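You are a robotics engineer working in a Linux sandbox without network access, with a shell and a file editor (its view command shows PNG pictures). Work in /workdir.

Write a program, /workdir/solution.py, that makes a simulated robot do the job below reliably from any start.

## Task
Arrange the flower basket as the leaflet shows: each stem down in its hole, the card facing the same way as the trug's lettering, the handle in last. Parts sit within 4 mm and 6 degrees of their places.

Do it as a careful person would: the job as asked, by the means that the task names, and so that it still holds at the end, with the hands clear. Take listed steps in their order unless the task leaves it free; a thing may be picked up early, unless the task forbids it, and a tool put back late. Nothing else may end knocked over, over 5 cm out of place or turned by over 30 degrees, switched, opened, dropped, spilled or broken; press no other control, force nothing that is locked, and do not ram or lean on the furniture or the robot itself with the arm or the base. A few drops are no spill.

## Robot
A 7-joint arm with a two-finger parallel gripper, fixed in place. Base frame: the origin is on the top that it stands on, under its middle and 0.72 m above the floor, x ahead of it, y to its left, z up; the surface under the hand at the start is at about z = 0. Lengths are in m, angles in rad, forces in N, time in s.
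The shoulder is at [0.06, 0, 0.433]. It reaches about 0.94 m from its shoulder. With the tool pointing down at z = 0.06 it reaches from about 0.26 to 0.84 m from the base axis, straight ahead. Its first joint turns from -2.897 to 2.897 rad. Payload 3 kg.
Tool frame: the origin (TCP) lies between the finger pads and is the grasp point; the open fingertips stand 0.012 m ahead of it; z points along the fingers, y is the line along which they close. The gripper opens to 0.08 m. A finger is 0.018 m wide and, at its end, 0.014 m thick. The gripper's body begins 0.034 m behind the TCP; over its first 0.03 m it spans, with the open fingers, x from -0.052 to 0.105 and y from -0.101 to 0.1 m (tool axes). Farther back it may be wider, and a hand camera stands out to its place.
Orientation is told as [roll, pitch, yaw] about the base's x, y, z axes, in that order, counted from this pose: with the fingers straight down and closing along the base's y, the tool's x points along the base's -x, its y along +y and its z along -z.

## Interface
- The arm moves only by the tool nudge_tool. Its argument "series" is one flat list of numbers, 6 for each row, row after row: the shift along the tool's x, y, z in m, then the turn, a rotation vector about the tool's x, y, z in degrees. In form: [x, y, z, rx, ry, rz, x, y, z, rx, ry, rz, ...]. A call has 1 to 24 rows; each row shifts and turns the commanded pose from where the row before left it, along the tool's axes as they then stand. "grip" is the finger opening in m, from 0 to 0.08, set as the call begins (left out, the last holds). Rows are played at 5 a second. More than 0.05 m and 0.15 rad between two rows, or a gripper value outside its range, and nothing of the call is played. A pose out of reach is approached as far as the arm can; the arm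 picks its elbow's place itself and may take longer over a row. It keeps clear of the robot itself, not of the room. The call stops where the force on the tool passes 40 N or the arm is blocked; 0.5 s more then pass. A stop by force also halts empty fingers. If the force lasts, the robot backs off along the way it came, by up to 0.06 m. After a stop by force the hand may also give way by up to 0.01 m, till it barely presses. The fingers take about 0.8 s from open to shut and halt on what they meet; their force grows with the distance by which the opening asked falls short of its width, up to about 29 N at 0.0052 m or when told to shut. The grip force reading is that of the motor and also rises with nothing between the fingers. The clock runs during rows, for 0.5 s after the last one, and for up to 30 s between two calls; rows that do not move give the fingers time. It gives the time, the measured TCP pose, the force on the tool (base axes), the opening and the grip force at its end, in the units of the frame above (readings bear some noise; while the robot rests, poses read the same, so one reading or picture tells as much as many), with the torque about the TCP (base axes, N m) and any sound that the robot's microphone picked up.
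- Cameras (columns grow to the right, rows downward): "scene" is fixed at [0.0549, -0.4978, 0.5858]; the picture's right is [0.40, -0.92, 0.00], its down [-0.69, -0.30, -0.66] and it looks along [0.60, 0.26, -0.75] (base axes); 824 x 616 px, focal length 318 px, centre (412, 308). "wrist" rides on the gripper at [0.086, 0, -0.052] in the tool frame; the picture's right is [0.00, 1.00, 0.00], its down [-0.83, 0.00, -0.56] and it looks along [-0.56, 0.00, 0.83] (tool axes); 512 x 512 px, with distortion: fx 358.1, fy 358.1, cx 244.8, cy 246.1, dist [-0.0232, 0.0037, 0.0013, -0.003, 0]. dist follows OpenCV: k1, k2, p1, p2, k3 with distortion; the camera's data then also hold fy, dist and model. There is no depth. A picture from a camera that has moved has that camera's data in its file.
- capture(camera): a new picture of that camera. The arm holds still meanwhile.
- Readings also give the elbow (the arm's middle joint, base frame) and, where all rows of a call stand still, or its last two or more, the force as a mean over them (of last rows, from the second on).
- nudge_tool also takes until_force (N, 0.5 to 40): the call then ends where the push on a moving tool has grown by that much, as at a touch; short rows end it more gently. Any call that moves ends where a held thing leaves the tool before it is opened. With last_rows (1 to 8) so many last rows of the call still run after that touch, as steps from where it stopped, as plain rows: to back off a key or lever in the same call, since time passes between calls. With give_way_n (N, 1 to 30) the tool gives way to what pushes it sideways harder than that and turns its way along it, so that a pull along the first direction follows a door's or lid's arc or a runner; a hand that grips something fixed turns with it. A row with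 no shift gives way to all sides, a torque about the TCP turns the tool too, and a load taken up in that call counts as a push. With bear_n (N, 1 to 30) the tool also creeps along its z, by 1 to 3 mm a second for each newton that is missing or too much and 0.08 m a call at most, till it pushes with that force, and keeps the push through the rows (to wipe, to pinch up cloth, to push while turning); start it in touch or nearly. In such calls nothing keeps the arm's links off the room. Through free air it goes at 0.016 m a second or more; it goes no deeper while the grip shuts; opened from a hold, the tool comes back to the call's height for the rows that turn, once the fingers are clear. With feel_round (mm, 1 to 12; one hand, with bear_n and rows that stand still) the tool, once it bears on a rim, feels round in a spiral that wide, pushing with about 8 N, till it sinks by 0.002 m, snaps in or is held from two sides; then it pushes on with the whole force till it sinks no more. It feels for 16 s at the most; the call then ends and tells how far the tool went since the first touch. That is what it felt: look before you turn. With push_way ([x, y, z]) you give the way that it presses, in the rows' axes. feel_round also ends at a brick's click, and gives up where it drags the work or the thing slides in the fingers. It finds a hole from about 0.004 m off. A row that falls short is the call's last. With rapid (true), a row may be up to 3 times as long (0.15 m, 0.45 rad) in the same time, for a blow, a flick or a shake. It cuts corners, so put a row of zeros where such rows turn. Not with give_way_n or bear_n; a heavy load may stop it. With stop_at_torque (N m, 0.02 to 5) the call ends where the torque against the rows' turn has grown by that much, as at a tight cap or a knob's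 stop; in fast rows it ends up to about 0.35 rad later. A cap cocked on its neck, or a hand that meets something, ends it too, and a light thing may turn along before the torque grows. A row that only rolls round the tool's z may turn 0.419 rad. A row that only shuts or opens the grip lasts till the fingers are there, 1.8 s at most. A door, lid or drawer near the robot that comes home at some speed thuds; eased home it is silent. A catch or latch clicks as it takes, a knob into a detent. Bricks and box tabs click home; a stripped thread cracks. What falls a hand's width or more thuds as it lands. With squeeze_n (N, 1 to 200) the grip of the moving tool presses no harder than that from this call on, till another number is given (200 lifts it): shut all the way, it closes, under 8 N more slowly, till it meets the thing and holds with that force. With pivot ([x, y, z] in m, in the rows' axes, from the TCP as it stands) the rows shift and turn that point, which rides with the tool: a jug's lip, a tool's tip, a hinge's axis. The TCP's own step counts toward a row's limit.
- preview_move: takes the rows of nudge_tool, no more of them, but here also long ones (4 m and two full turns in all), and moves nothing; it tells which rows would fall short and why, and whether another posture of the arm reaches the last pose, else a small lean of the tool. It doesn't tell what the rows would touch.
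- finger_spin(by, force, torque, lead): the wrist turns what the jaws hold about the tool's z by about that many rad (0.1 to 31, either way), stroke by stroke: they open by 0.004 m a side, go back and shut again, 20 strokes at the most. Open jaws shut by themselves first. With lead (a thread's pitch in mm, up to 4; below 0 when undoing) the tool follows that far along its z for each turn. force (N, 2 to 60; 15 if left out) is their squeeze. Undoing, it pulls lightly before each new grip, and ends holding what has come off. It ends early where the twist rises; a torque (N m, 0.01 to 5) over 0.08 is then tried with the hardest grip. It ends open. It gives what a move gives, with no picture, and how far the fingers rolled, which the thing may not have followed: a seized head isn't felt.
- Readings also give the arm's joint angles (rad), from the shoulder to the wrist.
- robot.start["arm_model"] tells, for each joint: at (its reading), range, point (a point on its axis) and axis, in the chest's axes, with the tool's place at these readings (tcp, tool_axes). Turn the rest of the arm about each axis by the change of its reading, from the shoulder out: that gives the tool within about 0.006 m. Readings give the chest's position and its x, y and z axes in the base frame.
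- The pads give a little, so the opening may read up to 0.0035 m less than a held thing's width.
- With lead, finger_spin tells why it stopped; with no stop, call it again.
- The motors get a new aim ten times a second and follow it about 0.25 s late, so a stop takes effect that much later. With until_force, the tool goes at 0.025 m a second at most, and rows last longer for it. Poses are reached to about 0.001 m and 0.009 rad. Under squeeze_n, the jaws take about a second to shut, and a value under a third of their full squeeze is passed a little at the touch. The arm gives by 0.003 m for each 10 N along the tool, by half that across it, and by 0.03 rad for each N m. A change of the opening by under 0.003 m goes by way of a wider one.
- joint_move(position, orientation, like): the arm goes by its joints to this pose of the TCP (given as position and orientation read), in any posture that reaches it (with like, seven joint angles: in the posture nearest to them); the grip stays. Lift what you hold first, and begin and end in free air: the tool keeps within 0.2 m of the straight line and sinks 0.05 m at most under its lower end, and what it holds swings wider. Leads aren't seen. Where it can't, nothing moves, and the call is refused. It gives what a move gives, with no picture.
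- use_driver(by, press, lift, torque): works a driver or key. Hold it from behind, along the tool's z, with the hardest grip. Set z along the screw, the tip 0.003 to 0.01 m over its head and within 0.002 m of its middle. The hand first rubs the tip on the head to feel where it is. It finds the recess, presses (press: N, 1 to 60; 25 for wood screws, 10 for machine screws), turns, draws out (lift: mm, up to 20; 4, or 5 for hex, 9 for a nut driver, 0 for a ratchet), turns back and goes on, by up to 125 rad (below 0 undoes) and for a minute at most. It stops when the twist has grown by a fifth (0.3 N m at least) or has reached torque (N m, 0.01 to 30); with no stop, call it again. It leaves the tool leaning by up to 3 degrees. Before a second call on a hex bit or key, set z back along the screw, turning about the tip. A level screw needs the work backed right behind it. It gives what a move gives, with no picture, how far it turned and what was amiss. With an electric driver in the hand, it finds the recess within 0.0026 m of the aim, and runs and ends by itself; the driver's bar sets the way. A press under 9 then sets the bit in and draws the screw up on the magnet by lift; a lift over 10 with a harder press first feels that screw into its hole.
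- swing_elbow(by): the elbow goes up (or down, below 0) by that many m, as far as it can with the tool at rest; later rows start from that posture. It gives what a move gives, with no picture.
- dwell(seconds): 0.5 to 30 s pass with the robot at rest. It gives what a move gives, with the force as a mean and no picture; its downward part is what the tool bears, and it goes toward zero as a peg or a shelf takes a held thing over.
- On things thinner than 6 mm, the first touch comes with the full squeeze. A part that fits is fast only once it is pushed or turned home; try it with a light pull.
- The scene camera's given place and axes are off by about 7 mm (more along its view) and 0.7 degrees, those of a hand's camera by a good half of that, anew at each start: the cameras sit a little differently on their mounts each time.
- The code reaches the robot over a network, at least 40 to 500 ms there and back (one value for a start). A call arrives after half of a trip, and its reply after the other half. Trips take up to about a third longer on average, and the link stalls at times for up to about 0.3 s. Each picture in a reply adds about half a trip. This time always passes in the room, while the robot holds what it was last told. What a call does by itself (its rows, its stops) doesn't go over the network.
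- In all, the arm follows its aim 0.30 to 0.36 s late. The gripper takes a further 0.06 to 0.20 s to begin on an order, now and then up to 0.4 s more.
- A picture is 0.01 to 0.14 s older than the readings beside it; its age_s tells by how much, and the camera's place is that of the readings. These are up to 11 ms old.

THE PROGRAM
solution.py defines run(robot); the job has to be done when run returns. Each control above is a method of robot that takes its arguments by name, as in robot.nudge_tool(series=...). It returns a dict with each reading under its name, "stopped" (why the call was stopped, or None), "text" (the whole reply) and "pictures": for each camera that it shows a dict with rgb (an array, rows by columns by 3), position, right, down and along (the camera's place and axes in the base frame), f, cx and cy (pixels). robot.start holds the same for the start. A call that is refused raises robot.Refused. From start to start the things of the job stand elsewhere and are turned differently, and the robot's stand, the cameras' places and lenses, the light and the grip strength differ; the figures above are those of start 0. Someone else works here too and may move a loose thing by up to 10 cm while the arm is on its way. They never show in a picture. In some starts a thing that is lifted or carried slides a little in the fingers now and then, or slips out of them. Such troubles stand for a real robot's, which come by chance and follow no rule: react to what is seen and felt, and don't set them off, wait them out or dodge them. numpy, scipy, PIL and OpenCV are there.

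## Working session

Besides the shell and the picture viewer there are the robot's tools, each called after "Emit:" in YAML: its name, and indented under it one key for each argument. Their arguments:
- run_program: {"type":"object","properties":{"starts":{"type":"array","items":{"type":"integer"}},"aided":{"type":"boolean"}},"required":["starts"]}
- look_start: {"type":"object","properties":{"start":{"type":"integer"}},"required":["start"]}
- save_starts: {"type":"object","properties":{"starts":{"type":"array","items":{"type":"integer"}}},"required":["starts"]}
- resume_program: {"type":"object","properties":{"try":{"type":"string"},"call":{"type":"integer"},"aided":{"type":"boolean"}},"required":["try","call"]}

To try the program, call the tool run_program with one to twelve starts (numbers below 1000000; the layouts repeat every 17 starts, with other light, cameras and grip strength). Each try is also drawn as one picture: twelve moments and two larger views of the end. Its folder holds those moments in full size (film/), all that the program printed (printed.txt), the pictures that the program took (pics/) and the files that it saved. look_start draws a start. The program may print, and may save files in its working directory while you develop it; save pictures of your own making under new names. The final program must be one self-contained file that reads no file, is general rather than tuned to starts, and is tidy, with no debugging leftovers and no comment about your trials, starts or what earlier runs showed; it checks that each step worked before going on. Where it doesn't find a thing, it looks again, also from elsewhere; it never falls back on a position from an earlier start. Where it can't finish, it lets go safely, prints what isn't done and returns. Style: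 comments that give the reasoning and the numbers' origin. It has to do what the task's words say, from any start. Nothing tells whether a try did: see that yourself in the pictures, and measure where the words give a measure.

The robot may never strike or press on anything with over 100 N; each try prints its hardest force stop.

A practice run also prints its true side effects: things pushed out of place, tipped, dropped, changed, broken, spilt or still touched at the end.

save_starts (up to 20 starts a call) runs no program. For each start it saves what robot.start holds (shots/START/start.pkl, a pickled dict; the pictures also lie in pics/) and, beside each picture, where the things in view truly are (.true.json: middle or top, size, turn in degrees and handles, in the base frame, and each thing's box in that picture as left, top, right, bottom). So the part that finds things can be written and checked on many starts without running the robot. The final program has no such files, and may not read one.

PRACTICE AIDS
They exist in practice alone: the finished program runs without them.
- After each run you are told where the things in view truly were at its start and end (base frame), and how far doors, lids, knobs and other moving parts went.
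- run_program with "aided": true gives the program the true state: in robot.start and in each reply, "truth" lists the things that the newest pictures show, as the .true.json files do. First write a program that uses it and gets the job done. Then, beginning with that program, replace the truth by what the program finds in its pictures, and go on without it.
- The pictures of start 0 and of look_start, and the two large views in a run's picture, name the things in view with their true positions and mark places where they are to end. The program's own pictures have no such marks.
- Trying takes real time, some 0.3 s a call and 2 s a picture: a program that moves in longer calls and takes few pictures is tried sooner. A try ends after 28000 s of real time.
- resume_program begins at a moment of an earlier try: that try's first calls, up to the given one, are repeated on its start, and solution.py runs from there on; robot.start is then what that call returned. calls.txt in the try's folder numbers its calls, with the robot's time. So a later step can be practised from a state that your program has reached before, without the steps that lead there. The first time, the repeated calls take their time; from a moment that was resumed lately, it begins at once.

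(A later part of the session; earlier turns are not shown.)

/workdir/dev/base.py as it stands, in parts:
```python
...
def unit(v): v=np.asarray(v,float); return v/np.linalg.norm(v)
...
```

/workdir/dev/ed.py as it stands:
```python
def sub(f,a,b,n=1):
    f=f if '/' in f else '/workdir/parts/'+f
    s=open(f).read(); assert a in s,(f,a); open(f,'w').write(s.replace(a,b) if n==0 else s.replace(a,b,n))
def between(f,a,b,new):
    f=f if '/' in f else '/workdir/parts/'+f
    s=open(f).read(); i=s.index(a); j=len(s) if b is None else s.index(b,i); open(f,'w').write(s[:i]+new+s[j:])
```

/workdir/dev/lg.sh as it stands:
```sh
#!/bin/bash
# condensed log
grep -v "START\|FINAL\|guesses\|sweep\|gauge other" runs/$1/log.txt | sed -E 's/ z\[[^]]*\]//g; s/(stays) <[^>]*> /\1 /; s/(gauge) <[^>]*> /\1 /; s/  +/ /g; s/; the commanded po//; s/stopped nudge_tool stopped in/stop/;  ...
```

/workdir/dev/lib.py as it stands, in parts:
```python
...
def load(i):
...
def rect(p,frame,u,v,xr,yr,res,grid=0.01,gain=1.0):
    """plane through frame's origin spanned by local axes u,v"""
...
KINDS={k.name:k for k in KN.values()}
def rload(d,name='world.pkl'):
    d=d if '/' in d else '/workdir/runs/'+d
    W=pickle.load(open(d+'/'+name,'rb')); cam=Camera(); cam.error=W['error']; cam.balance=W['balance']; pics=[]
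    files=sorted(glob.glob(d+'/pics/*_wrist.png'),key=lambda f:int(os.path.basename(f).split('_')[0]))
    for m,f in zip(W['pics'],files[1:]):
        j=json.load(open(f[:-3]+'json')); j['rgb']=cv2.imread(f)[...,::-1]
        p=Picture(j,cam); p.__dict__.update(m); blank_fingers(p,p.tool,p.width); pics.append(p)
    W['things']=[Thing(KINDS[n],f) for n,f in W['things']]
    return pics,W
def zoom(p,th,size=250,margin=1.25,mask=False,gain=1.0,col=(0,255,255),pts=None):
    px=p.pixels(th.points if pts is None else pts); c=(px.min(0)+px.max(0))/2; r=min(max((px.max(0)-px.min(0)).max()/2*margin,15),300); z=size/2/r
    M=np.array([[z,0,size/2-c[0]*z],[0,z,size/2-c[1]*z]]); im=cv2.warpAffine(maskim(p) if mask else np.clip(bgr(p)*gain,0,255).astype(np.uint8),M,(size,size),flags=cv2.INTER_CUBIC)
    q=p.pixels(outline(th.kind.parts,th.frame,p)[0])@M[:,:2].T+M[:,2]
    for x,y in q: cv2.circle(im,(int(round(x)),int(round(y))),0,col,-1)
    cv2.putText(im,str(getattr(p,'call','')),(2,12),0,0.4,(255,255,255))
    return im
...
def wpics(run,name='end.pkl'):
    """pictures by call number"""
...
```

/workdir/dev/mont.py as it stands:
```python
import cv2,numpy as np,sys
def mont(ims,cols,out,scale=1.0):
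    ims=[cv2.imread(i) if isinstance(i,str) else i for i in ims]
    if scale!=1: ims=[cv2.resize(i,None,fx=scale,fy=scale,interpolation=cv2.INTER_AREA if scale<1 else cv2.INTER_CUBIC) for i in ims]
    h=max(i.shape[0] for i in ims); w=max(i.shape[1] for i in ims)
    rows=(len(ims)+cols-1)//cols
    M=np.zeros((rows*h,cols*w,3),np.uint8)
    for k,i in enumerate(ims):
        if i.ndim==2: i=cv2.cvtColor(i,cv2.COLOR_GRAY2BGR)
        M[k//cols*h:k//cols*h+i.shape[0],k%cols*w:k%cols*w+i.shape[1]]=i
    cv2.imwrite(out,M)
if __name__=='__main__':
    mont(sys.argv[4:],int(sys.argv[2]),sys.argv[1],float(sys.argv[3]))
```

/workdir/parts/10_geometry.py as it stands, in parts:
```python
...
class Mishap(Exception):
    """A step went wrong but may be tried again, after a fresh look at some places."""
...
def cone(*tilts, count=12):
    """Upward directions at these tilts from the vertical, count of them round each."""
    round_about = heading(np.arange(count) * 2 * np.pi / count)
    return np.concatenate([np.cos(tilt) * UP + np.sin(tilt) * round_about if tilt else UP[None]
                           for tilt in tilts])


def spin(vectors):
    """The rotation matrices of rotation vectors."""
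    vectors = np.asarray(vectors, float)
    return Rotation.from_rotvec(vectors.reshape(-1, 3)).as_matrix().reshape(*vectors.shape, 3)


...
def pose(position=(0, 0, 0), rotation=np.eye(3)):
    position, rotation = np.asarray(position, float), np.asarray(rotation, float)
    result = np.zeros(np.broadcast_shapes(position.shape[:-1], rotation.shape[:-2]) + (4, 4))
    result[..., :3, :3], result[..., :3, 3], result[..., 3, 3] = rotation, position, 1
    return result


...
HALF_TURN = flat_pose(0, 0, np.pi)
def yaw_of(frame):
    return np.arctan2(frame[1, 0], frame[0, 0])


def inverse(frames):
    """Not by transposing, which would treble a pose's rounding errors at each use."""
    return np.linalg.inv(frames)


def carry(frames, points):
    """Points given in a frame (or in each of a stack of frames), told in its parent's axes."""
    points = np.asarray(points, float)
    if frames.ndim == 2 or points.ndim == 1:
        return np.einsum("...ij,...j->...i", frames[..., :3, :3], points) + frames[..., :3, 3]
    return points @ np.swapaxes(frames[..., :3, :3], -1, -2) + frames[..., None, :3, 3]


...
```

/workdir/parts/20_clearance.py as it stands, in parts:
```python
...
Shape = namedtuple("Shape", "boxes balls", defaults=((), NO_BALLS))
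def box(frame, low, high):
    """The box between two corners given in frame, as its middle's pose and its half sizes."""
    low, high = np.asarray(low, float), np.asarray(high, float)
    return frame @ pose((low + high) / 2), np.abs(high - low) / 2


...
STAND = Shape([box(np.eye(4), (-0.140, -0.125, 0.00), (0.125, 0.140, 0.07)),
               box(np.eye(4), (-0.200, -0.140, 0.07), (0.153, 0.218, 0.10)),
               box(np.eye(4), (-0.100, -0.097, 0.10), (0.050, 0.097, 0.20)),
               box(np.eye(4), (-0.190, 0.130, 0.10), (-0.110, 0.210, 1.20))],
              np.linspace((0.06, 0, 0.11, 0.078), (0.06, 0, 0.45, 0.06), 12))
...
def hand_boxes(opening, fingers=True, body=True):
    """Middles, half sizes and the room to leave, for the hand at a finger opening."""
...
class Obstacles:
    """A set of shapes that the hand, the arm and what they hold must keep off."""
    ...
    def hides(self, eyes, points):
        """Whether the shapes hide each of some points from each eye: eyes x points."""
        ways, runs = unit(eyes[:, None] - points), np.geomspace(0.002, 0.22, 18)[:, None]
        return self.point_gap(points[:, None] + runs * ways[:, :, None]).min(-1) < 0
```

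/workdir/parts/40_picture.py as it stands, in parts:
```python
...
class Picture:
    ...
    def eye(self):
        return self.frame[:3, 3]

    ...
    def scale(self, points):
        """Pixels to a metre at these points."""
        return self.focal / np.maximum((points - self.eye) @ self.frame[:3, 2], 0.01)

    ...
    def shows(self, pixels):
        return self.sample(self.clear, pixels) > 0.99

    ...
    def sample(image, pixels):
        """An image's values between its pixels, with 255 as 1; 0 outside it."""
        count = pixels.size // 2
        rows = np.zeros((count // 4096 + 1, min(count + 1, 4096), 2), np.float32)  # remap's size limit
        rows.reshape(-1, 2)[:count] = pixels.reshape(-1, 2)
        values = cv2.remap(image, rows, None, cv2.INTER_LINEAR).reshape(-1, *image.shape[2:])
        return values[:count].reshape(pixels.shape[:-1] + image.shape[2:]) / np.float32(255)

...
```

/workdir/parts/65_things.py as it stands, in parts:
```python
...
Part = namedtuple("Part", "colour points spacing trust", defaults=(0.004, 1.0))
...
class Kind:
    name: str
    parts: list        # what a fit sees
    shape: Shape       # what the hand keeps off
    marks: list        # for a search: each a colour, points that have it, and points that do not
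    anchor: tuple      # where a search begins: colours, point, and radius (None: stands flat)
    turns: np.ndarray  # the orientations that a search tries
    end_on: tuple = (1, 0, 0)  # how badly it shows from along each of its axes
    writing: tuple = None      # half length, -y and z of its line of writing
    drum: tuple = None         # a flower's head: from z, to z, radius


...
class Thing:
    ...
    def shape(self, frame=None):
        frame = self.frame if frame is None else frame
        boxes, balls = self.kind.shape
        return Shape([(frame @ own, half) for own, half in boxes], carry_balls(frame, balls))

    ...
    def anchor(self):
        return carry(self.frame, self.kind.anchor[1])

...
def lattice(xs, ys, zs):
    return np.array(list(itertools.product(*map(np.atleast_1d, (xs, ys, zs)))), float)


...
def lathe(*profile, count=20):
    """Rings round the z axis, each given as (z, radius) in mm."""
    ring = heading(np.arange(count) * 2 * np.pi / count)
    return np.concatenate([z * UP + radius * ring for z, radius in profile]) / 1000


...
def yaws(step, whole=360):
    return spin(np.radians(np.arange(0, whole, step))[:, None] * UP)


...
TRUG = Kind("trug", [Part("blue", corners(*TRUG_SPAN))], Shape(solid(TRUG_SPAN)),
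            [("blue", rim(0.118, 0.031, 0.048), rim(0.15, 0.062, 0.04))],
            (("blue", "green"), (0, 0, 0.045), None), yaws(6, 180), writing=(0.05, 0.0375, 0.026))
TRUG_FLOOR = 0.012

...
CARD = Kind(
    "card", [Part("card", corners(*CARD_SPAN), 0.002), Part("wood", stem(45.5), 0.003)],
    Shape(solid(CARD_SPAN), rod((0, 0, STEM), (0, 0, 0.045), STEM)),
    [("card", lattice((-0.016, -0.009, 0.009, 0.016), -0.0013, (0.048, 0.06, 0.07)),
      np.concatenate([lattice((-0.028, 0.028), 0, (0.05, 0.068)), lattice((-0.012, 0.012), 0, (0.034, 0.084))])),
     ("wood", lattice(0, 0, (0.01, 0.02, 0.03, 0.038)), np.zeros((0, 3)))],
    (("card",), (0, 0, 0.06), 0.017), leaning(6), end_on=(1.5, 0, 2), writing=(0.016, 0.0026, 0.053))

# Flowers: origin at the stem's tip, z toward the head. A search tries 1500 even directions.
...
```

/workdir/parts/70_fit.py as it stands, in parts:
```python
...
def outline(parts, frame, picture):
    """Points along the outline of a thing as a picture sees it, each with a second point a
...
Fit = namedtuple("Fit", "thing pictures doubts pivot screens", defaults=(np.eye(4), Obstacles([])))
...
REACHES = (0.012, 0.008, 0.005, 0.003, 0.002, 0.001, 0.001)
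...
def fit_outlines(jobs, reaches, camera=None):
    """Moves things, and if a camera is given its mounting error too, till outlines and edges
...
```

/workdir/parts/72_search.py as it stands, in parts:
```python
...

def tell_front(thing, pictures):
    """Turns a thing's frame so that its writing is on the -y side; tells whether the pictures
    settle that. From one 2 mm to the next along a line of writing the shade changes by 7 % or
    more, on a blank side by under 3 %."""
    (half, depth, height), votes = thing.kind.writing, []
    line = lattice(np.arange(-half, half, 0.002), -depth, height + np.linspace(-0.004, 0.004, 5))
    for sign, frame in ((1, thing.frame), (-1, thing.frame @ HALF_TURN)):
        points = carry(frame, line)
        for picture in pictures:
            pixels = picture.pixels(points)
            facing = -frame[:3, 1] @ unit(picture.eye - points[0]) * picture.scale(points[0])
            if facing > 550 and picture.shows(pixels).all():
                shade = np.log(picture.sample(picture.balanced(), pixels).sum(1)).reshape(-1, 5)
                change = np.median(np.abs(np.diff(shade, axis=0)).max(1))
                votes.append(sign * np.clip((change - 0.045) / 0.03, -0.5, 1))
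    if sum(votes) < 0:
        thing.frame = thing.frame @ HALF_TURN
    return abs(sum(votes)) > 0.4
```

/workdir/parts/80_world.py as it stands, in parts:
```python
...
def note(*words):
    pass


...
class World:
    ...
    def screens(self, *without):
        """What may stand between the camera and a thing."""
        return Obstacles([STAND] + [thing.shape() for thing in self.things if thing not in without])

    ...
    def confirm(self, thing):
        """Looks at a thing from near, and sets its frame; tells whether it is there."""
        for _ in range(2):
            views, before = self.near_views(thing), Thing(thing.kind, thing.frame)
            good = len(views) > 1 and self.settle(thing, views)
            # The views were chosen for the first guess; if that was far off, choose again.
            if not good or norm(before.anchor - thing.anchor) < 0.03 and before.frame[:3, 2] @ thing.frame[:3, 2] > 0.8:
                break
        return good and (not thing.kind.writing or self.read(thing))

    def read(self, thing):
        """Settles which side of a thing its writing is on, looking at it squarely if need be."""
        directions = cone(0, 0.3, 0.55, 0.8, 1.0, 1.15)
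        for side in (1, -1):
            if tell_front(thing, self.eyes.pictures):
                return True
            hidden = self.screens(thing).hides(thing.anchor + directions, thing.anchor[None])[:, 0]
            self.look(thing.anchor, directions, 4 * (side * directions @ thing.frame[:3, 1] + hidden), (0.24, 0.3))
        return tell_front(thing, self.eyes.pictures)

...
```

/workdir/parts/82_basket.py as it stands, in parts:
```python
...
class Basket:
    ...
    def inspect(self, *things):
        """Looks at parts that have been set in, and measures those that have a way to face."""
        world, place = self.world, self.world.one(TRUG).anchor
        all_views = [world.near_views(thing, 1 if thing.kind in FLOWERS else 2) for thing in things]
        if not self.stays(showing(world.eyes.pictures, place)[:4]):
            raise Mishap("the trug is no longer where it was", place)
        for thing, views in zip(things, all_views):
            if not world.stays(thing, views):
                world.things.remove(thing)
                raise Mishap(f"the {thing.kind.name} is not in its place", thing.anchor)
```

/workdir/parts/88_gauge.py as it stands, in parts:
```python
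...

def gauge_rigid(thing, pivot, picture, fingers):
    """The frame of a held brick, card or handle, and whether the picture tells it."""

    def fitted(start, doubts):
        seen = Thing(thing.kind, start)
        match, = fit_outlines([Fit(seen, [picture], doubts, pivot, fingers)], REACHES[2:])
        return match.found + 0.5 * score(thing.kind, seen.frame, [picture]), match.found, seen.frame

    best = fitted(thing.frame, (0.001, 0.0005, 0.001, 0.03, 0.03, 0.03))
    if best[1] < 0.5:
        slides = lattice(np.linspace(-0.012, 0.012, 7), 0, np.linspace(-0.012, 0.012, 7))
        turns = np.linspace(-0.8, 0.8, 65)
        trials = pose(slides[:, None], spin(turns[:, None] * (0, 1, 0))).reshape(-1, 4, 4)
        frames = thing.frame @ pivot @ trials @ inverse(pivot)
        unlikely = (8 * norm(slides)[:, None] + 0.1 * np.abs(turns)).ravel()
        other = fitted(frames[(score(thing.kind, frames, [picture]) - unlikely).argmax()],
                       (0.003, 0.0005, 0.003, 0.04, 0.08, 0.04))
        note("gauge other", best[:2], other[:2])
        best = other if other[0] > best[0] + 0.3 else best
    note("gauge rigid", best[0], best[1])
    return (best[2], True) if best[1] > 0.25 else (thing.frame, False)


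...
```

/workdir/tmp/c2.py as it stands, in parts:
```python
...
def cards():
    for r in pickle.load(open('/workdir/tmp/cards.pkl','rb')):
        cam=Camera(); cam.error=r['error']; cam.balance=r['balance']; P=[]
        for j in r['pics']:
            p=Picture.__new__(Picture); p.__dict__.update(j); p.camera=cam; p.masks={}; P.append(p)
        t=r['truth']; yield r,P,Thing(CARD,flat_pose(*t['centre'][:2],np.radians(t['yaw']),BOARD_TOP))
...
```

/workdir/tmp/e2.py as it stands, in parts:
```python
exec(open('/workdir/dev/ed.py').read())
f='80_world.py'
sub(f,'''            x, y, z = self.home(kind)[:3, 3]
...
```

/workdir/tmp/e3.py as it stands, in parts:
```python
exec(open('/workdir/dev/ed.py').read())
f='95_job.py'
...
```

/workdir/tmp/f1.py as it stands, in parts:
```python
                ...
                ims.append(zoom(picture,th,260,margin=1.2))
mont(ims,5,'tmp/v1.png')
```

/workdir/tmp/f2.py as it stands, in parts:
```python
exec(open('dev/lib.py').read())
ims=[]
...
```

```bash
cd /workdir; export OMP_NUM_THREADS=1; cat > tmp/f3.py <<'EOF'
exec(open('dev/lib.py').read())
ims=[]
for run in sorted(glob.glob('runs/'+sys.argv[1])):
    run=run[5:]; P,W=wpics(run,'world.pkl'); K=TRUG
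    th=[t for t in W['things'] if t.kind is K][0]
    line = lattice(np.arange(-.05, .05, 0.002), -.0375, .026 + np.linspace(-0.004, 0.004, 5))
    for sign, frame in ((1, th.frame), (-1, th.frame @ HALF_TURN)):
        points = carry(frame, line)
        for c,picture in P.items():
            pixels = picture.pixels(points)
            facing = -frame[:3, 1] @ unit(picture.eye - points[0]) * picture.scale(points[0])
            if facing > 450 and picture.shows(pixels).all():
                im=rect(picture,frame@pose((0,-.0375,0)),(1,0,0),(0,0,1),(-0.075,0.075),(0,0.05),0.0005,0); cv2.putText(im,'%s %d'%(run[9:],facing),(2,10),0,0.35,(0,255,255)); ims.append(im)
mont(ims,4,'tmp/v1.png')
EOF
python3 -W ignore tmp/f3.py '024*'
```

```text
(no output)
```

View /workdir/tmp/v1.png

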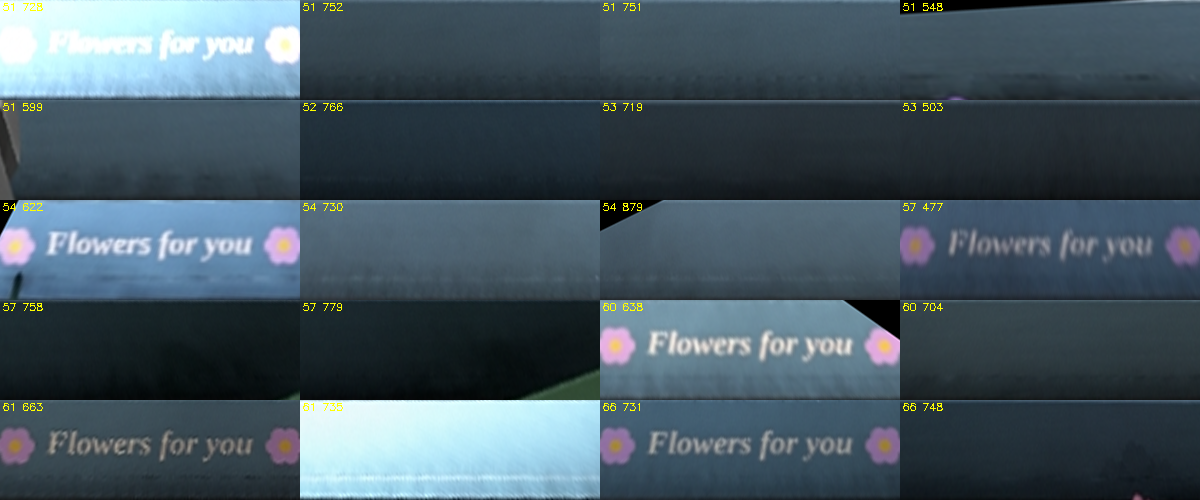

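```bash
cd /workdir; export OMP_NUM_THREADS=1; cat > tmp/e4.py <<'EOF'
exec(open('/workdir/dev/ed.py').read())
f='72_search.py'
between(f,'def tell_front(',None,'''def inked(kind, colours):
    """How surely the colours along a kind's line of writing (steps x rows x 3) show it: -0.5 to 1."""
    if kind is CARD:
        # Its print is more purple than its paper by 10 % or more; its back is even within 3 %.
        paper, ink = np.percentile(np.log(colours + 0.02) @ (0.5, -1, 0.5), (40, 92))
        return np.clip((ink - paper - 0.06) / 0.04, -0.5, 1)
    # From step to step along the trug's letters the red changes by 7 % or more, on its back by
    # under 3 %. Glare washes the red out last; where it has, a side that looks blank tells nothing.
    red = colours[..., 0]
    change = np.median(np.abs(np.diff(np.log(red + 0.1), axis=0)).max(1))
    return np.clip((change - 0.045) / 0.03, -0.5 * (np.median(red) < 0.85), 1)


def tell_front(thing, pictures, screens):
    """Turns a thing's frame so that its writing is on the -y side, if the pictures settle that;
    tells whether they do. It takes 550 pixels to the metre to show the writing."""
    votes = 0
    for sign, frame in ((1, thing.frame), (-1, thing.frame @ HALF_TURN)):
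        points = carry(frame, thing.kind.writing)
        for picture in pictures:
            pixels = picture.pixels(points)
            facing = -frame[:3, 1] @ unit(picture.eye - points[0]) * picture.scale(points[0])
            if facing > 550 and picture.shows(pixels).all() and screens.hides(picture.eye[None], points).mean() < 0.1:
                colours = picture.sample(cv2.GaussianBlur(picture.rgb, (0, 0), 0.7), pixels)
                votes += sign * inked(thing.kind, colours.reshape(-1, 5, 3))
    note("front", thing, votes)
    if votes < -0.4:
        thing.frame = thing.frame @ HALF_TURN
    return abs(votes) > 0.4
''')
f='65_things.py'
sub(f,"    writing: tuple = None      # half length, -y and z of its line of writing","    writing: list = ()         # points on its writing: 2 mm apart along it, five across")
sub(f,"yaws(6, 180), writing=(0.05, 0.0375, 0.026))","yaws(6, 180),\n            writing=lattice(np.linspace(-0.05, 0.05, 51), -0.0375, np.linspace(0.022, 0.03, 5)))")
sub(f,"end_on=(1.5, 0, 2), writing=(0.016, 0.0026, 0.053))","end_on=(1.5, 0, 2),\n    writing=lattice(np.linspace(-0.012, 0.012, 13), -0.0013, (0.052, 0.055, 0.062, 0.065, 0.068)))")
f='80_world.py'
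sub(f,"(not thing.kind.writing or self.read(thing))","(thing.kind is not CARD or self.read(thing))")
sub(f,"        directions = cone(0, 0.3, 0.55, 0.8, 1.0, 1.15)\n","        directions, screens = cone(0, 0.3, 0.55, 0.8, 1.0, 1.15), self.screens(thing)\n")
sub(f,"tell_front(thing, self.eyes.pictures)","tell_front(thing, self.eyes.pictures, screens)",0)
sub(f,"hidden = self.screens(thing).hides(thing.anchor + directions, thing.anchor[None])","hidden = screens.hides(thing.anchor + directions, thing.anchor[None])")
f='82_basket.py'
sub(f,'''                raise Mishap(f"the {thing.kind.name} is not in its place", thing.anchor)
''','''                raise Mishap(f"the {thing.kind.name} is not in its place", thing.anchor)
            if thing.kind is CARD:
                tell_front(thing, views, world.screens(thing))
''')
EOF
python3 tmp/e4.py; cat > tmp/f2.py <<'EOF'
exec(open('dev/lib.py').read())
for run in sorted(glob.glob('runs/'+sys.argv[1])):
  run=run[5:]; P,W=wpics(run,'world.pkl')
  for K,key in ((CARD,'card'),(TRUG,'trug')):
    th=[t for t in W['things'] if t.kind is K][0]; t=[t for t in W['truth'] if key in t['name']]
    ok=not t or np.cos(yaw_of(th.frame)-np.radians(t[0]['yaw']))>0; out={1:[],-1:[]}
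    sc=Obstacles([STAND]+[o.shape() for o in W['things'] if o is not th])
    for sign, frame in ((1, th.frame), (-1, th.frame @ HALF_TURN)):
        points = carry(frame, K.writing)
        for c,picture in P.items():
            pixels = picture.pixels(points)
            facing = -frame[:3, 1] @ unit(picture.eye - points[0]) * picture.scale(points[0])
            if facing > 450 and picture.shows(pixels).all():
                col=picture.sample(cv2.GaussianBlur(picture.rgb, (0, 0), 0.7), pixels).reshape(-1,5,3)
                v=np.diff(np.percentile(np.log(col + 0.02) @ (0.5, -1, 0.5), (40, 92)))[0] if K is CARD else np.median(np.abs(np.diff(np.log(col[...,0] + 0.1), axis=0)).max(1))
                out[sign if ok else -sign].append('%.0f%s'%(1000*v,'h'*int(sc.hides(picture.eye[None], points).mean()>0.1)))
    print(run[9:],key,'FRONT',*out[1],' BACK',*out[-1],end=' | ')
  print()
EOF
python3 -W ignore tmp/f2.py '024*'; cat tmp/v2.py
```

```text
51 card FRONT 134 280 135 108  BACK 9 9 | 51 trug FRONT 77  BACK 13 11 11 11 | 
52 card FRONT 376 438 251 252  BACK 12 | 52 trug FRONT  BACK 18 | 
53 card FRONT 294 278  BACK 13 15 12 10 | 53 trug FRONT  BACK 17 17 | 
54 card FRONT  BACK 6 8 14 11 | 54 trug FRONT 158  BACK 10 10 | 
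57 card FRONT  BACK 13 14 13 13 14 | 57 trug FRONT 183  BACK 24 25 | 
60 card FRONT  BACK 12 12 13 | 60 trug FRONT 207  BACK 14 | 
61 card FRONT 337 341 214 224  BACK 16 | 61 trug FRONT 266  BACK 10 | 
66 card FRONT 346  BACK 13 15 14 | 66 trug FRONT 251  BACK 17 | 
exec(open('dev/lib.py').read())
import re
ims=[]; D=[]
for d in sorted(glob.glob('runs/01[0-9]_start*')):
    run=d.split('/')[1]
    if not os.path.exists(d+'/end.pkl') or not os.path.exists(d+'/log.txt'): continue
    calls=[int(l[1:].split('|')[0]) for l in open(d+'/log.txt') if 'gauge <card' in l]
    if not calls: continue
    try: P,W=wpics(run)
    except Exception as e: print(run,e); continue
    for c in list(dict.fromkeys(calls))[:2]:
        if c not in P: continue
        p=P[c]
        try: th=held_thing(p,CARD)
        except Exception as e: print(run,c,e); continue
        t=[t for t in p.truth if 'card' in t['name']][:1]
        q=Picture.__new__(Picture); D.append((run,c,p,th.frame,t))
        print(run,c,round(p.width,4),t and {k:t[0][k] for k in t[0] if k in('centre','tilt','yaw','size','foot_top_z')})
        im=zoom(p,th,260); cv2.putText(im,run,(2,255),0,0.4,(0,255,255)); ims.append(im)
while len(ims)%6: ims.append(ims[0]*0)
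cv2.imwrite('tmp/v1.png',np.vstack([np.hstack(ims[i:i+6]) for i in range(0,len(ims),6)][-5:]))
pickle.dump([(r,c,f,t) for r,c,p,f,t in D],open('tmp/cg_index.pkl','wb'))
```

```bash
cd /workdir; export OMP_NUM_THREADS=1; sed -i "s/runs\/01\[0-9\]_start\*/runs\/02[4-9]_start*/; /print(run,c,round(p.width/d" tmp/v2.py; python3 -W ignore tmp/v2.py; for r in runs/024*; do echo $r; dev/lg.sh ${r#runs/} 170 | grep "PLAN\|gauge <\|felt" | sed -E 's/^\[[^]]*\] //; s/(<[a-z]+) \[[^]]*\]/\1/; s/ in hole 3 of the front row//; s/ of 0.0.*//'; done
```

```text
runs/024_start51
PLAN brick in the trug 0.384 <brick err[ 0.2 0.6 -0. ] dtilt0 dyaw-179.7> 0/w54/z54/o80
gauge <brick err[-0.6 -0.2 -0.4] dtilt0 dyaw-0.3> [ 0. -0. 0.3] [ 0.1 0. -0.1] 0.054
felt <brick err[-0.3 -0.7 -0.5] dtilt0 dyaw-0.3> [0.5 0.4] depth 37.5
PLAN card 0.109 <card err[-0. -0.2 0. ] dtilt-2 dyaw0.2> 16/w40/z66/o58
gauge <card err[ 0.5 -1.8 -0.5] dtilt-0 dyaw1.2> [-0.3 -0.1 -0.2] [ 0.4 -0.1 0.1] 0.0394
felt <card err[ 0.1 -2.2 0.3] dtilt-1 dyaw1.6> [1.3 0.4] depth 27.7
runs/024_start52
PLAN brick in the trug 0.508 <brick err[-0.4 0.7 -0. ] dtilt0 dyaw0.0> 0/w54/z54/o80
gauge <brick err[-0.1 -0.1 0.2] dtilt0 dyaw0.3> [-0. -0. 0.3] [ 0.1 -0.3 -0. ] 0.0536
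felt <brick err[-0.1 0. 0.2] dtilt0 dyaw0.5> [ 0.2 -0.3] depth 37.8
PLAN card 0.53 <card err[-0.5 -0.2 -0. ] dtilt-1 dyaw-0.2> 9/w40/z66/o58
gauge <card err[-1.7 -0.8 -1.6] dtilt-1 dyaw0.7> [0.2 0.1 0.7] [-0.3 -0.1 -0.3] 0.0395
felt <card err[-1.7 -0.3 -1.1] dtilt-1 dyaw0.2> [-0.4 -1.1] depth 2.07
felt <card err[-1.7 -1. -1.1] dtilt-1 dyaw0.3> [0.8 0.4] depth 28.1
runs/024_start53
PLAN brick in the trug 0.913 <brick err[-0. 0.5 -0. ] dtilt0 dyaw179.8> 0/w54/z54/o80
gauge <brick err[0.2 2.4 1.8] dtilt2 dyaw-0.1> [ 0.1 -0.1 4.2] [-1.2 -4.3 -0.1] 0.0533
felt <brick err[0.6 3.2 1.6] dtilt-2 dyaw-0.2> [ 0.7 -0.2] depth 33.4
PLAN card 0.866 <card err[-1.3 0.7 -0. ] dtilt-1 dyaw-1.5> 9/w40/z66/o58
gauge <card err[-1.7 0.8 -1.1] dtilt0 dyaw0.3> [ 0.4 -0.2 0.8] [ 1.1 -0.1 -0.2] 0.0394
felt <card err[-2.2 -0.9 -0.9] dtilt-1 dyaw0.8> [-0.5 -0.6] depth 0.893
felt <card err[-2.2 -1.1 -0.8] dtilt-1 dyaw0.7> [1.7 0.5] depth 2.8
felt <card err[-2. -0.6 -0.8] dtilt-1 dyaw0.7> [ 3.4 -1.1] depth 27.8
runs/024_start54
PLAN brick in the trug 1.55 <brick err[-0.1 -0.3 -0. ] dtilt0 dyaw-0.2> 12/w54/z54/o80
gauge <brick err[ 0.4 -0.2 -0.2] dtilt0 dyaw-179.6> [0.8 0.1 0.2] [-0.1 -0.3 -0. ] 0.0538
felt <brick err[ 0.9 -0.2 -0.3] dtilt0 dyaw-179.6> [ 0.2 -0. ] depth 38.3
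PLAN card 0.843 <card err[-0.7 -1.6 -0. ] dtilt-1 dyaw0.4> 9/w40/z66/o58
gauge <card err[ 0.5 -0.7 -1.7] dtilt-0 dyaw-1.4> [0. 0.1 1.7] [-1.3 -1.1 -0.2] 0.0398
felt <card err[ 0.5 -0.9 -2.2] dtilt-1 dyaw-1.9> [0.4 0.6] depth 28.2
runs/024_start57
PLAN brick in the trug 0.906 <brick err[-0.4 -0. 0. ] dtilt0 dyaw0.0> -24/w54/z54/o80
gauge <brick err[ 0.8 0.5 -0.3] dtilt0 dyaw0.3> [-0.1 -0.1 0.3] [0.1 0.3 0.1] 0.0536
felt <brick err[ 0.2 0.3 -0.7] dtilt0 dyaw0.2> [-0.3 0.2] depth 37.7
PLAN card 3.42 <card err[-0.1 -0.4 -0. ] dtilt-1 dyaw0.5> 9/w40/z66/o58
gauge <card err[-0.7 0.4 -0.5] dtilt-0 dyaw2.1> [ 0.2 -0. 0.7] [-0.4 -0.2 0. ] 0.039
felt <card err[-0.1 -0. -0.9] dtilt0 dyaw2.2> [-1. 0.6] depth 26.9
runs/024_start60
PLAN brick in the trug inf None None
PLAN brick in the trug inf None None
PLAN brick in the trug inf None None
PLAN brick in the trug inf None None
PLAN brick in the trug inf None None
PLAN brick in the trug inf None None
PLAN brick in the trug inf None None
PLAN brick in the trug inf None None
PLAN brick in the trug 0.47 <brick err[ 0. 0.2 -0. ] dtilt0 dyaw-0.0> 0/w54/z54/o80
gauge <brick err[ 0. 0.3 -0.4] dtilt0 dyaw0.0> [-0. 0. 2.7] [-0.3 -0.1 0.1] 0.0535
felt <brick err[-0.2 0.1 0.3] dtilt-1 dyaw-0.5> [-0.3 0.2] depth 37.7
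PLAN card 0.713 <card err[-2.3 2. -0.1] dtilt-0 dyaw-179.4> 9/w40/z66/o58
gauge <card err[ 2.6 -1.7 -0.6] dtilt1 dyaw-179.1> [ 0.3 -0.1 1.2] [-0.3 -0.1 0.2] 0.0397
felt <card err[ 3. -2.5 -1.1] dtilt-1 dyaw-179.4> [0.5 0. ] depth 2.06
felt <card err[ 2.7 -2.1 -1.1] dtilt-1 dyaw-178.9> [-1.4 0.2] depth 1.06
felt <card err[ 2. -2.4 -1.5] dtilt-1 dyaw-178.9> [ 2. -0.] depth 27.5
runs/024_start61
PLAN brick in the trug 0.372 <brick err[ 0.2 -1.1 -0. ] dtilt0 dyaw-179.6> 0/w54/z54/o80
gauge <brick err[-0.2 0.1 0.4] dtilt1 dyaw-179.9> [ 0. 0.3 -0. ] [-0.9 0.2 0.1] 0.0535
felt <brick err[-0.8 0.2 0.6] dtilt-1 dyaw-179.9> [ 0.2 -0.1] depth 3.37
felt <brick err[-0.6 -0.5 0.6] dtilt-1 dyaw-179.9> [-1.1 -0.2] depth 3.37
felt <brick err[-0.4 -0.4 -0.1] dtilt-0 dyaw-179.6> [2.8 0.7] depth 1.06
felt <brick err[-1. 0.3 -0.1] dtilt-1 dyaw-179.6> [-1.1 0.5] depth 2.07
felt <brick err[-0.8 -0.3 -0.4] dtilt-1 dyaw-179.8> [-0.4 -0.3] depth 37.4
PLAN card 1.37 <card err[ 0.4 -1.4 0. ] dtilt-2 dyaw-0.6> 16/w40/z66/o58
gauge <card err[-0.8 -0.2 -0.7] dtilt-2 dyaw0.8> [ 0.1 -0. 0.5] [-0.5 -0.2 0.5] 0.0398
felt <card err[-0.6 0.2 -0.4] dtilt-2 dyaw0.8> [ 0.5 -0.1] depth 1.4
felt <card err[-1. 0.2 -0.3] dtilt-2 dyaw0.7> [-1.3 0.5] depth 0.3
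felt <card err[-1.2 0.5 -0. ] dtilt-2 dyaw-0.0> [ 2.2 -0.1] depth 27
runs/024_start66
PLAN brick in the trug 1.16 <brick err[-0.3 -0.8 0. ] dtilt0 dyaw-0.3> 0/w54/z54/o80
gauge <brick err[ 0.2 -0.3 -0.6] dtilt0 dyaw179.7> [-0. 0. 0.3] [-0.1 -0.1 0.1] 0.0538
felt <brick err[-0.5 -0.4 -0.1] dtilt0 dyaw-179.9> [-0. 0.1] depth 38.1
PLAN card 0.547 <card err[-0.7 -1.3 -0. ] dtilt-2 dyaw-0.2> 9/w40/z66/o58
gauge <card err[-1.3 -0.5 0.2] dtilt-1 dyaw-0.7> [-0.6 -0.2 -0.1] [-0.8 -0.5 -0.4] 0.0396
felt <card err[-1.2 -0.3 -0.1] dtilt-1 dyaw-0.2> [-0.6 -0.2] depth 1.11
felt <card err[-1.4 -0.3 0.1] dtilt-2 dyaw-0.7> [1.4 1. ] depth 27.9
```

View /workdir/tmp/v1.png

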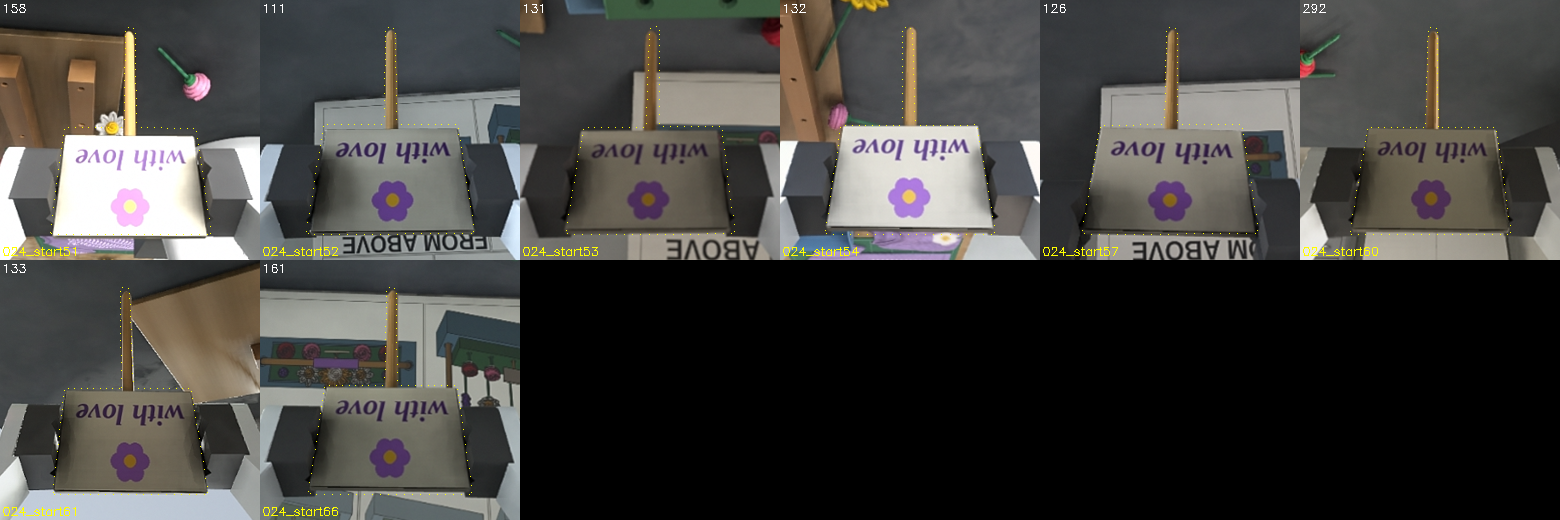

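```bash
cd /workdir; export OMP_NUM_THREADS=1; cat > tmp/g1.py <<'EOF'
exec(open('dev/lib.py').read())
if os.path.exists('tmp/cards.pkl'): D=pickle.load(open('tmp/cards.pkl','rb'))
else:
    D=[]
    for r,c,f,t in pickle.load(open('tmp/cg_index.pkl','rb')):
        P,W=wpics(r); D.append((r,c,P[c],f,t))
    pickle.dump(D,open('tmp/cards.pkl','wb'))
ims=[]; rng=np.random.default_rng(0)
for r,c,p,f,t in D:
    grasp=inverse(f)@p.tool; pivot=pose((0,-0.0013,0.066),grasp[:3,:3])
    middles, halves, _ = hand_boxes(p.width, body=False)
    fingers = Obstacles([Shape(list(zip(p.tool @ pose(middles), halves)))]); out=[]; tips=[]
    for k,(dx,dz,a) in enumerate([(0,0,0),(-.002,-.001,0),(0,0,0.08),(0,0,-0.08),(0,0.004,0),(0,0,.25),(0.002,0.003,-.25)]):
        f0=f@pivot@pose((dx,0,dz),spin((0,a,0)))@inverse(pivot)
        g,sure=gauge_rigid(Thing(CARD,f0),pivot,p,fingers)
        e=1000*(carry(g,(0,-0.0003,.037))-t[0]['centre'])@f[:3,:3]; tips.append(1000*(g[:3,3]-f[:3,3])@f[:3,1])
        out.append('%4.1f,%4.1f,%4.1f%s'%(e[1],e[2],tips[-1],' ?'[not sure]))
        if k==0: ims.append(zoom(p,Thing(CARD,g),260))
    print(r[9:],' | '.join(out),t[0].get('tilt'))
mont(ims,4,'tmp/v1.png')
EOF
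python3 -W ignore tmp/g1.py; cat > tmp/e5.py <<'EOF'
exec(open('/workdir/dev/ed.py').read())
f='88_gauge.py'
sub(f,'''

def gauge_rigid(thing, pivot, picture, fingers):
    """The frame of a held brick, card or handle, and whether the picture tells it."""

    def fitted(start, doubts):
        seen = Thing(thing.kind, start)
        match, = fit_outlines([Fit(seen, [picture], doubts, pivot, fingers)], REACHES[2:])
''','''
# In the hand the card's tip matters most, so it is a part of its own. Its top rim is left out:
# in the hand's shade either of its two edges may look like the outline.
HELD_CARD = replace(CARD, parts=[CARD.parts[0], Part("wood", lathe((4, 1.95), (45.5, 1.95)), 0.003),
                                 Part("wood", lathe((0, 0.3), (0.25, 1), (1, 1.7), (2, 1.95)), 0.0002)])
CARD_RIM = (-0.03, -0.005, 0.072), (0.03, 0.002, 0.077)


def gauge_rigid(thing, pivot, picture, fingers):
    """The frame of a held brick, card or handle, and whether the picture tells it."""

    def fitted(start, doubts):
        seen, screens = Thing(thing.kind, start), fingers
        if thing.kind is CARD:
            seen, screens = Thing(HELD_CARD, start), Obstacles(fingers.shapes + [Shape([box(start, *CARD_RIM)])])
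        match, = fit_outlines([Fit(seen, [picture], doubts, pivot, screens)], REACHES[2:])
''')
sub(f,"(0.001, 0.0005, 0.001, 0.03, 0.03, 0.03)","(0.001, 0.0005, 0.0015, 0.03, 0.05, 0.03)")
EOF
python3 tmp/e5.py; echo; python3 -W ignore tmp/g1.py
```

```text
51 -2.3,-0.4, 0.0  | -0.6,-0.7, 2.1  | -4.5,-0.4,-5.0  |  2.1,-0.2, 8.6  | -0.2,-0.9, 2.4  |  2.8,-2.0,-1.9  |  3.1, 0.8,13.6  1
52 -2.3,-1.5,-0.1  |  0.2, 2.9, 2.2  | -4.6,-1.5,-5.4  |  0.1,-1.2, 5.2  | -0.9,-2.1, 1.1  | -9.3,-0.4,-16.3  |  4.5,-1.5,16.3  1
53 -2.1,-1.5,-0.4  | -0.8, 0.4, 0.6  | -4.5,-1.5,-5.7  |  1.1,-0.9, 6.5  | -0.5,-2.3, 1.0  | -9.0, 0.2,-16.5  |  3.8,-0.3,13.8  1
54 -1.5,-1.6, 1.0  | -0.9,-0.4, 0.7  | -4.5,-1.6,-5.6  |  1.4,-1.1, 7.4  | -0.1,-2.2, 2.0  |  3.4,-3.0, 6.5  |  1.9,-0.2,10.8  2
57 -0.2, 1.0, 1.2  |  0.2, 0.7, 1.1  | -2.0, 1.5,-3.5  |  1.3, 0.5, 5.3  |  1.8,-1.0, 3.6  | -3.6, 1.6,-11.3  |  5.5,-0.8,16.2  1
60  1.2, 0.4,-2.7  |  1.6, 0.8,-0.8  |  5.3, 0.1, 5.5  | -0.9,-0.4,-7.9  |  1.5,-1.0,-1.1  | -4.3,-3.1,-3.7  | -1.3, 0.4,-11.4  0
61 -1.1,-0.7, 0.2  |  1.0,-0.8, 2.9  | -3.5,-0.6,-5.2  |  3.0,-0.4, 8.5  |  1.3,-1.0, 3.1  | -8.5,-0.0,-16.4  |  3.6, 0.4,12.7  2
66 -2.0, 0.4, 0.6  | -1.5, 0.1, 0.5  | -3.8, 0.9,-4.1  | -0.0,-0.1, 5.4  |  0.5,-1.1, 3.7  | -8.2, 2.4,-14.7  |  4.0,-1.0,15.9  2

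51 -1.9, 1.6, 0.7  | -0.9, 1.0, 1.2  | -1.6, 1.4, 0.7  | -2.1, 1.7, 0.8  |  1.1,-3.8, 6.1  | -7.8, 3.1,-13.7  |  2.3, 1.1,12.8  1
52 -1.3, 0.1, 1.5  | -1.9, 3.2,-1.4  | -1.2, 0.0, 1.5  | -1.5, 0.2, 1.6  |  0.6,-3.9, 5.2  |  2.8, 5.0,-4.4  |  1.2,-0.0,10.1  1
53 -0.8, 0.5, 1.9  |  0.3,-0.1, 2.5  | -0.6, 0.5, 1.9  | -0.9, 0.6, 2.0  |  0.8,-2.1, 4.3  | -7.5, 2.8,-14.2  |  2.2, 0.2,11.1  1
54 -1.4, 0.0, 0.8  | -0.4,-0.6, 1.3  | -1.3,-0.1, 0.7  | -1.5, 0.1, 0.8  | -0.5,-0.8, 1.5  | -0.5,-0.6, 1.2  |  1.0,-0.2, 9.0  2
57 -0.0, 0.9, 1.7  |  0.7, 0.4, 2.0  |  0.1, 0.8, 1.6  | -0.1, 0.9, 1.9  |  0.7, 0.2, 2.3  | -6.1, 3.1,-12.8  |  4.3,-0.2,13.9  1
60  1.2, 0.7,-3.2  |  0.2, 0.2,-3.7  |  1.0, 0.6,-3.2  |  1.4, 0.8,-3.1  |  0.1,-0.2,-4.1  | -5.2,-3.3,-6.8  | -0.7, 0.5,-10.4  0
61 -0.1, 0.7, 2.3  |  1.0, 0.1, 2.9  |  0.2, 0.5, 2.4  | -0.3, 0.7, 2.3  |  1.2,-0.8, 3.9  |  2.3,-0.5, 3.7  |  3.0, 0.6,11.9  2
66 -1.3, 0.2, 2.3  | -0.2,-0.4, 2.9  | -1.1, 0.1, 2.3  | -1.4, 0.3, 2.3  | -0.3,-0.5, 3.0  |  2.8,-11.0,12.9  |  1.7,-0.2,11.6  2
```

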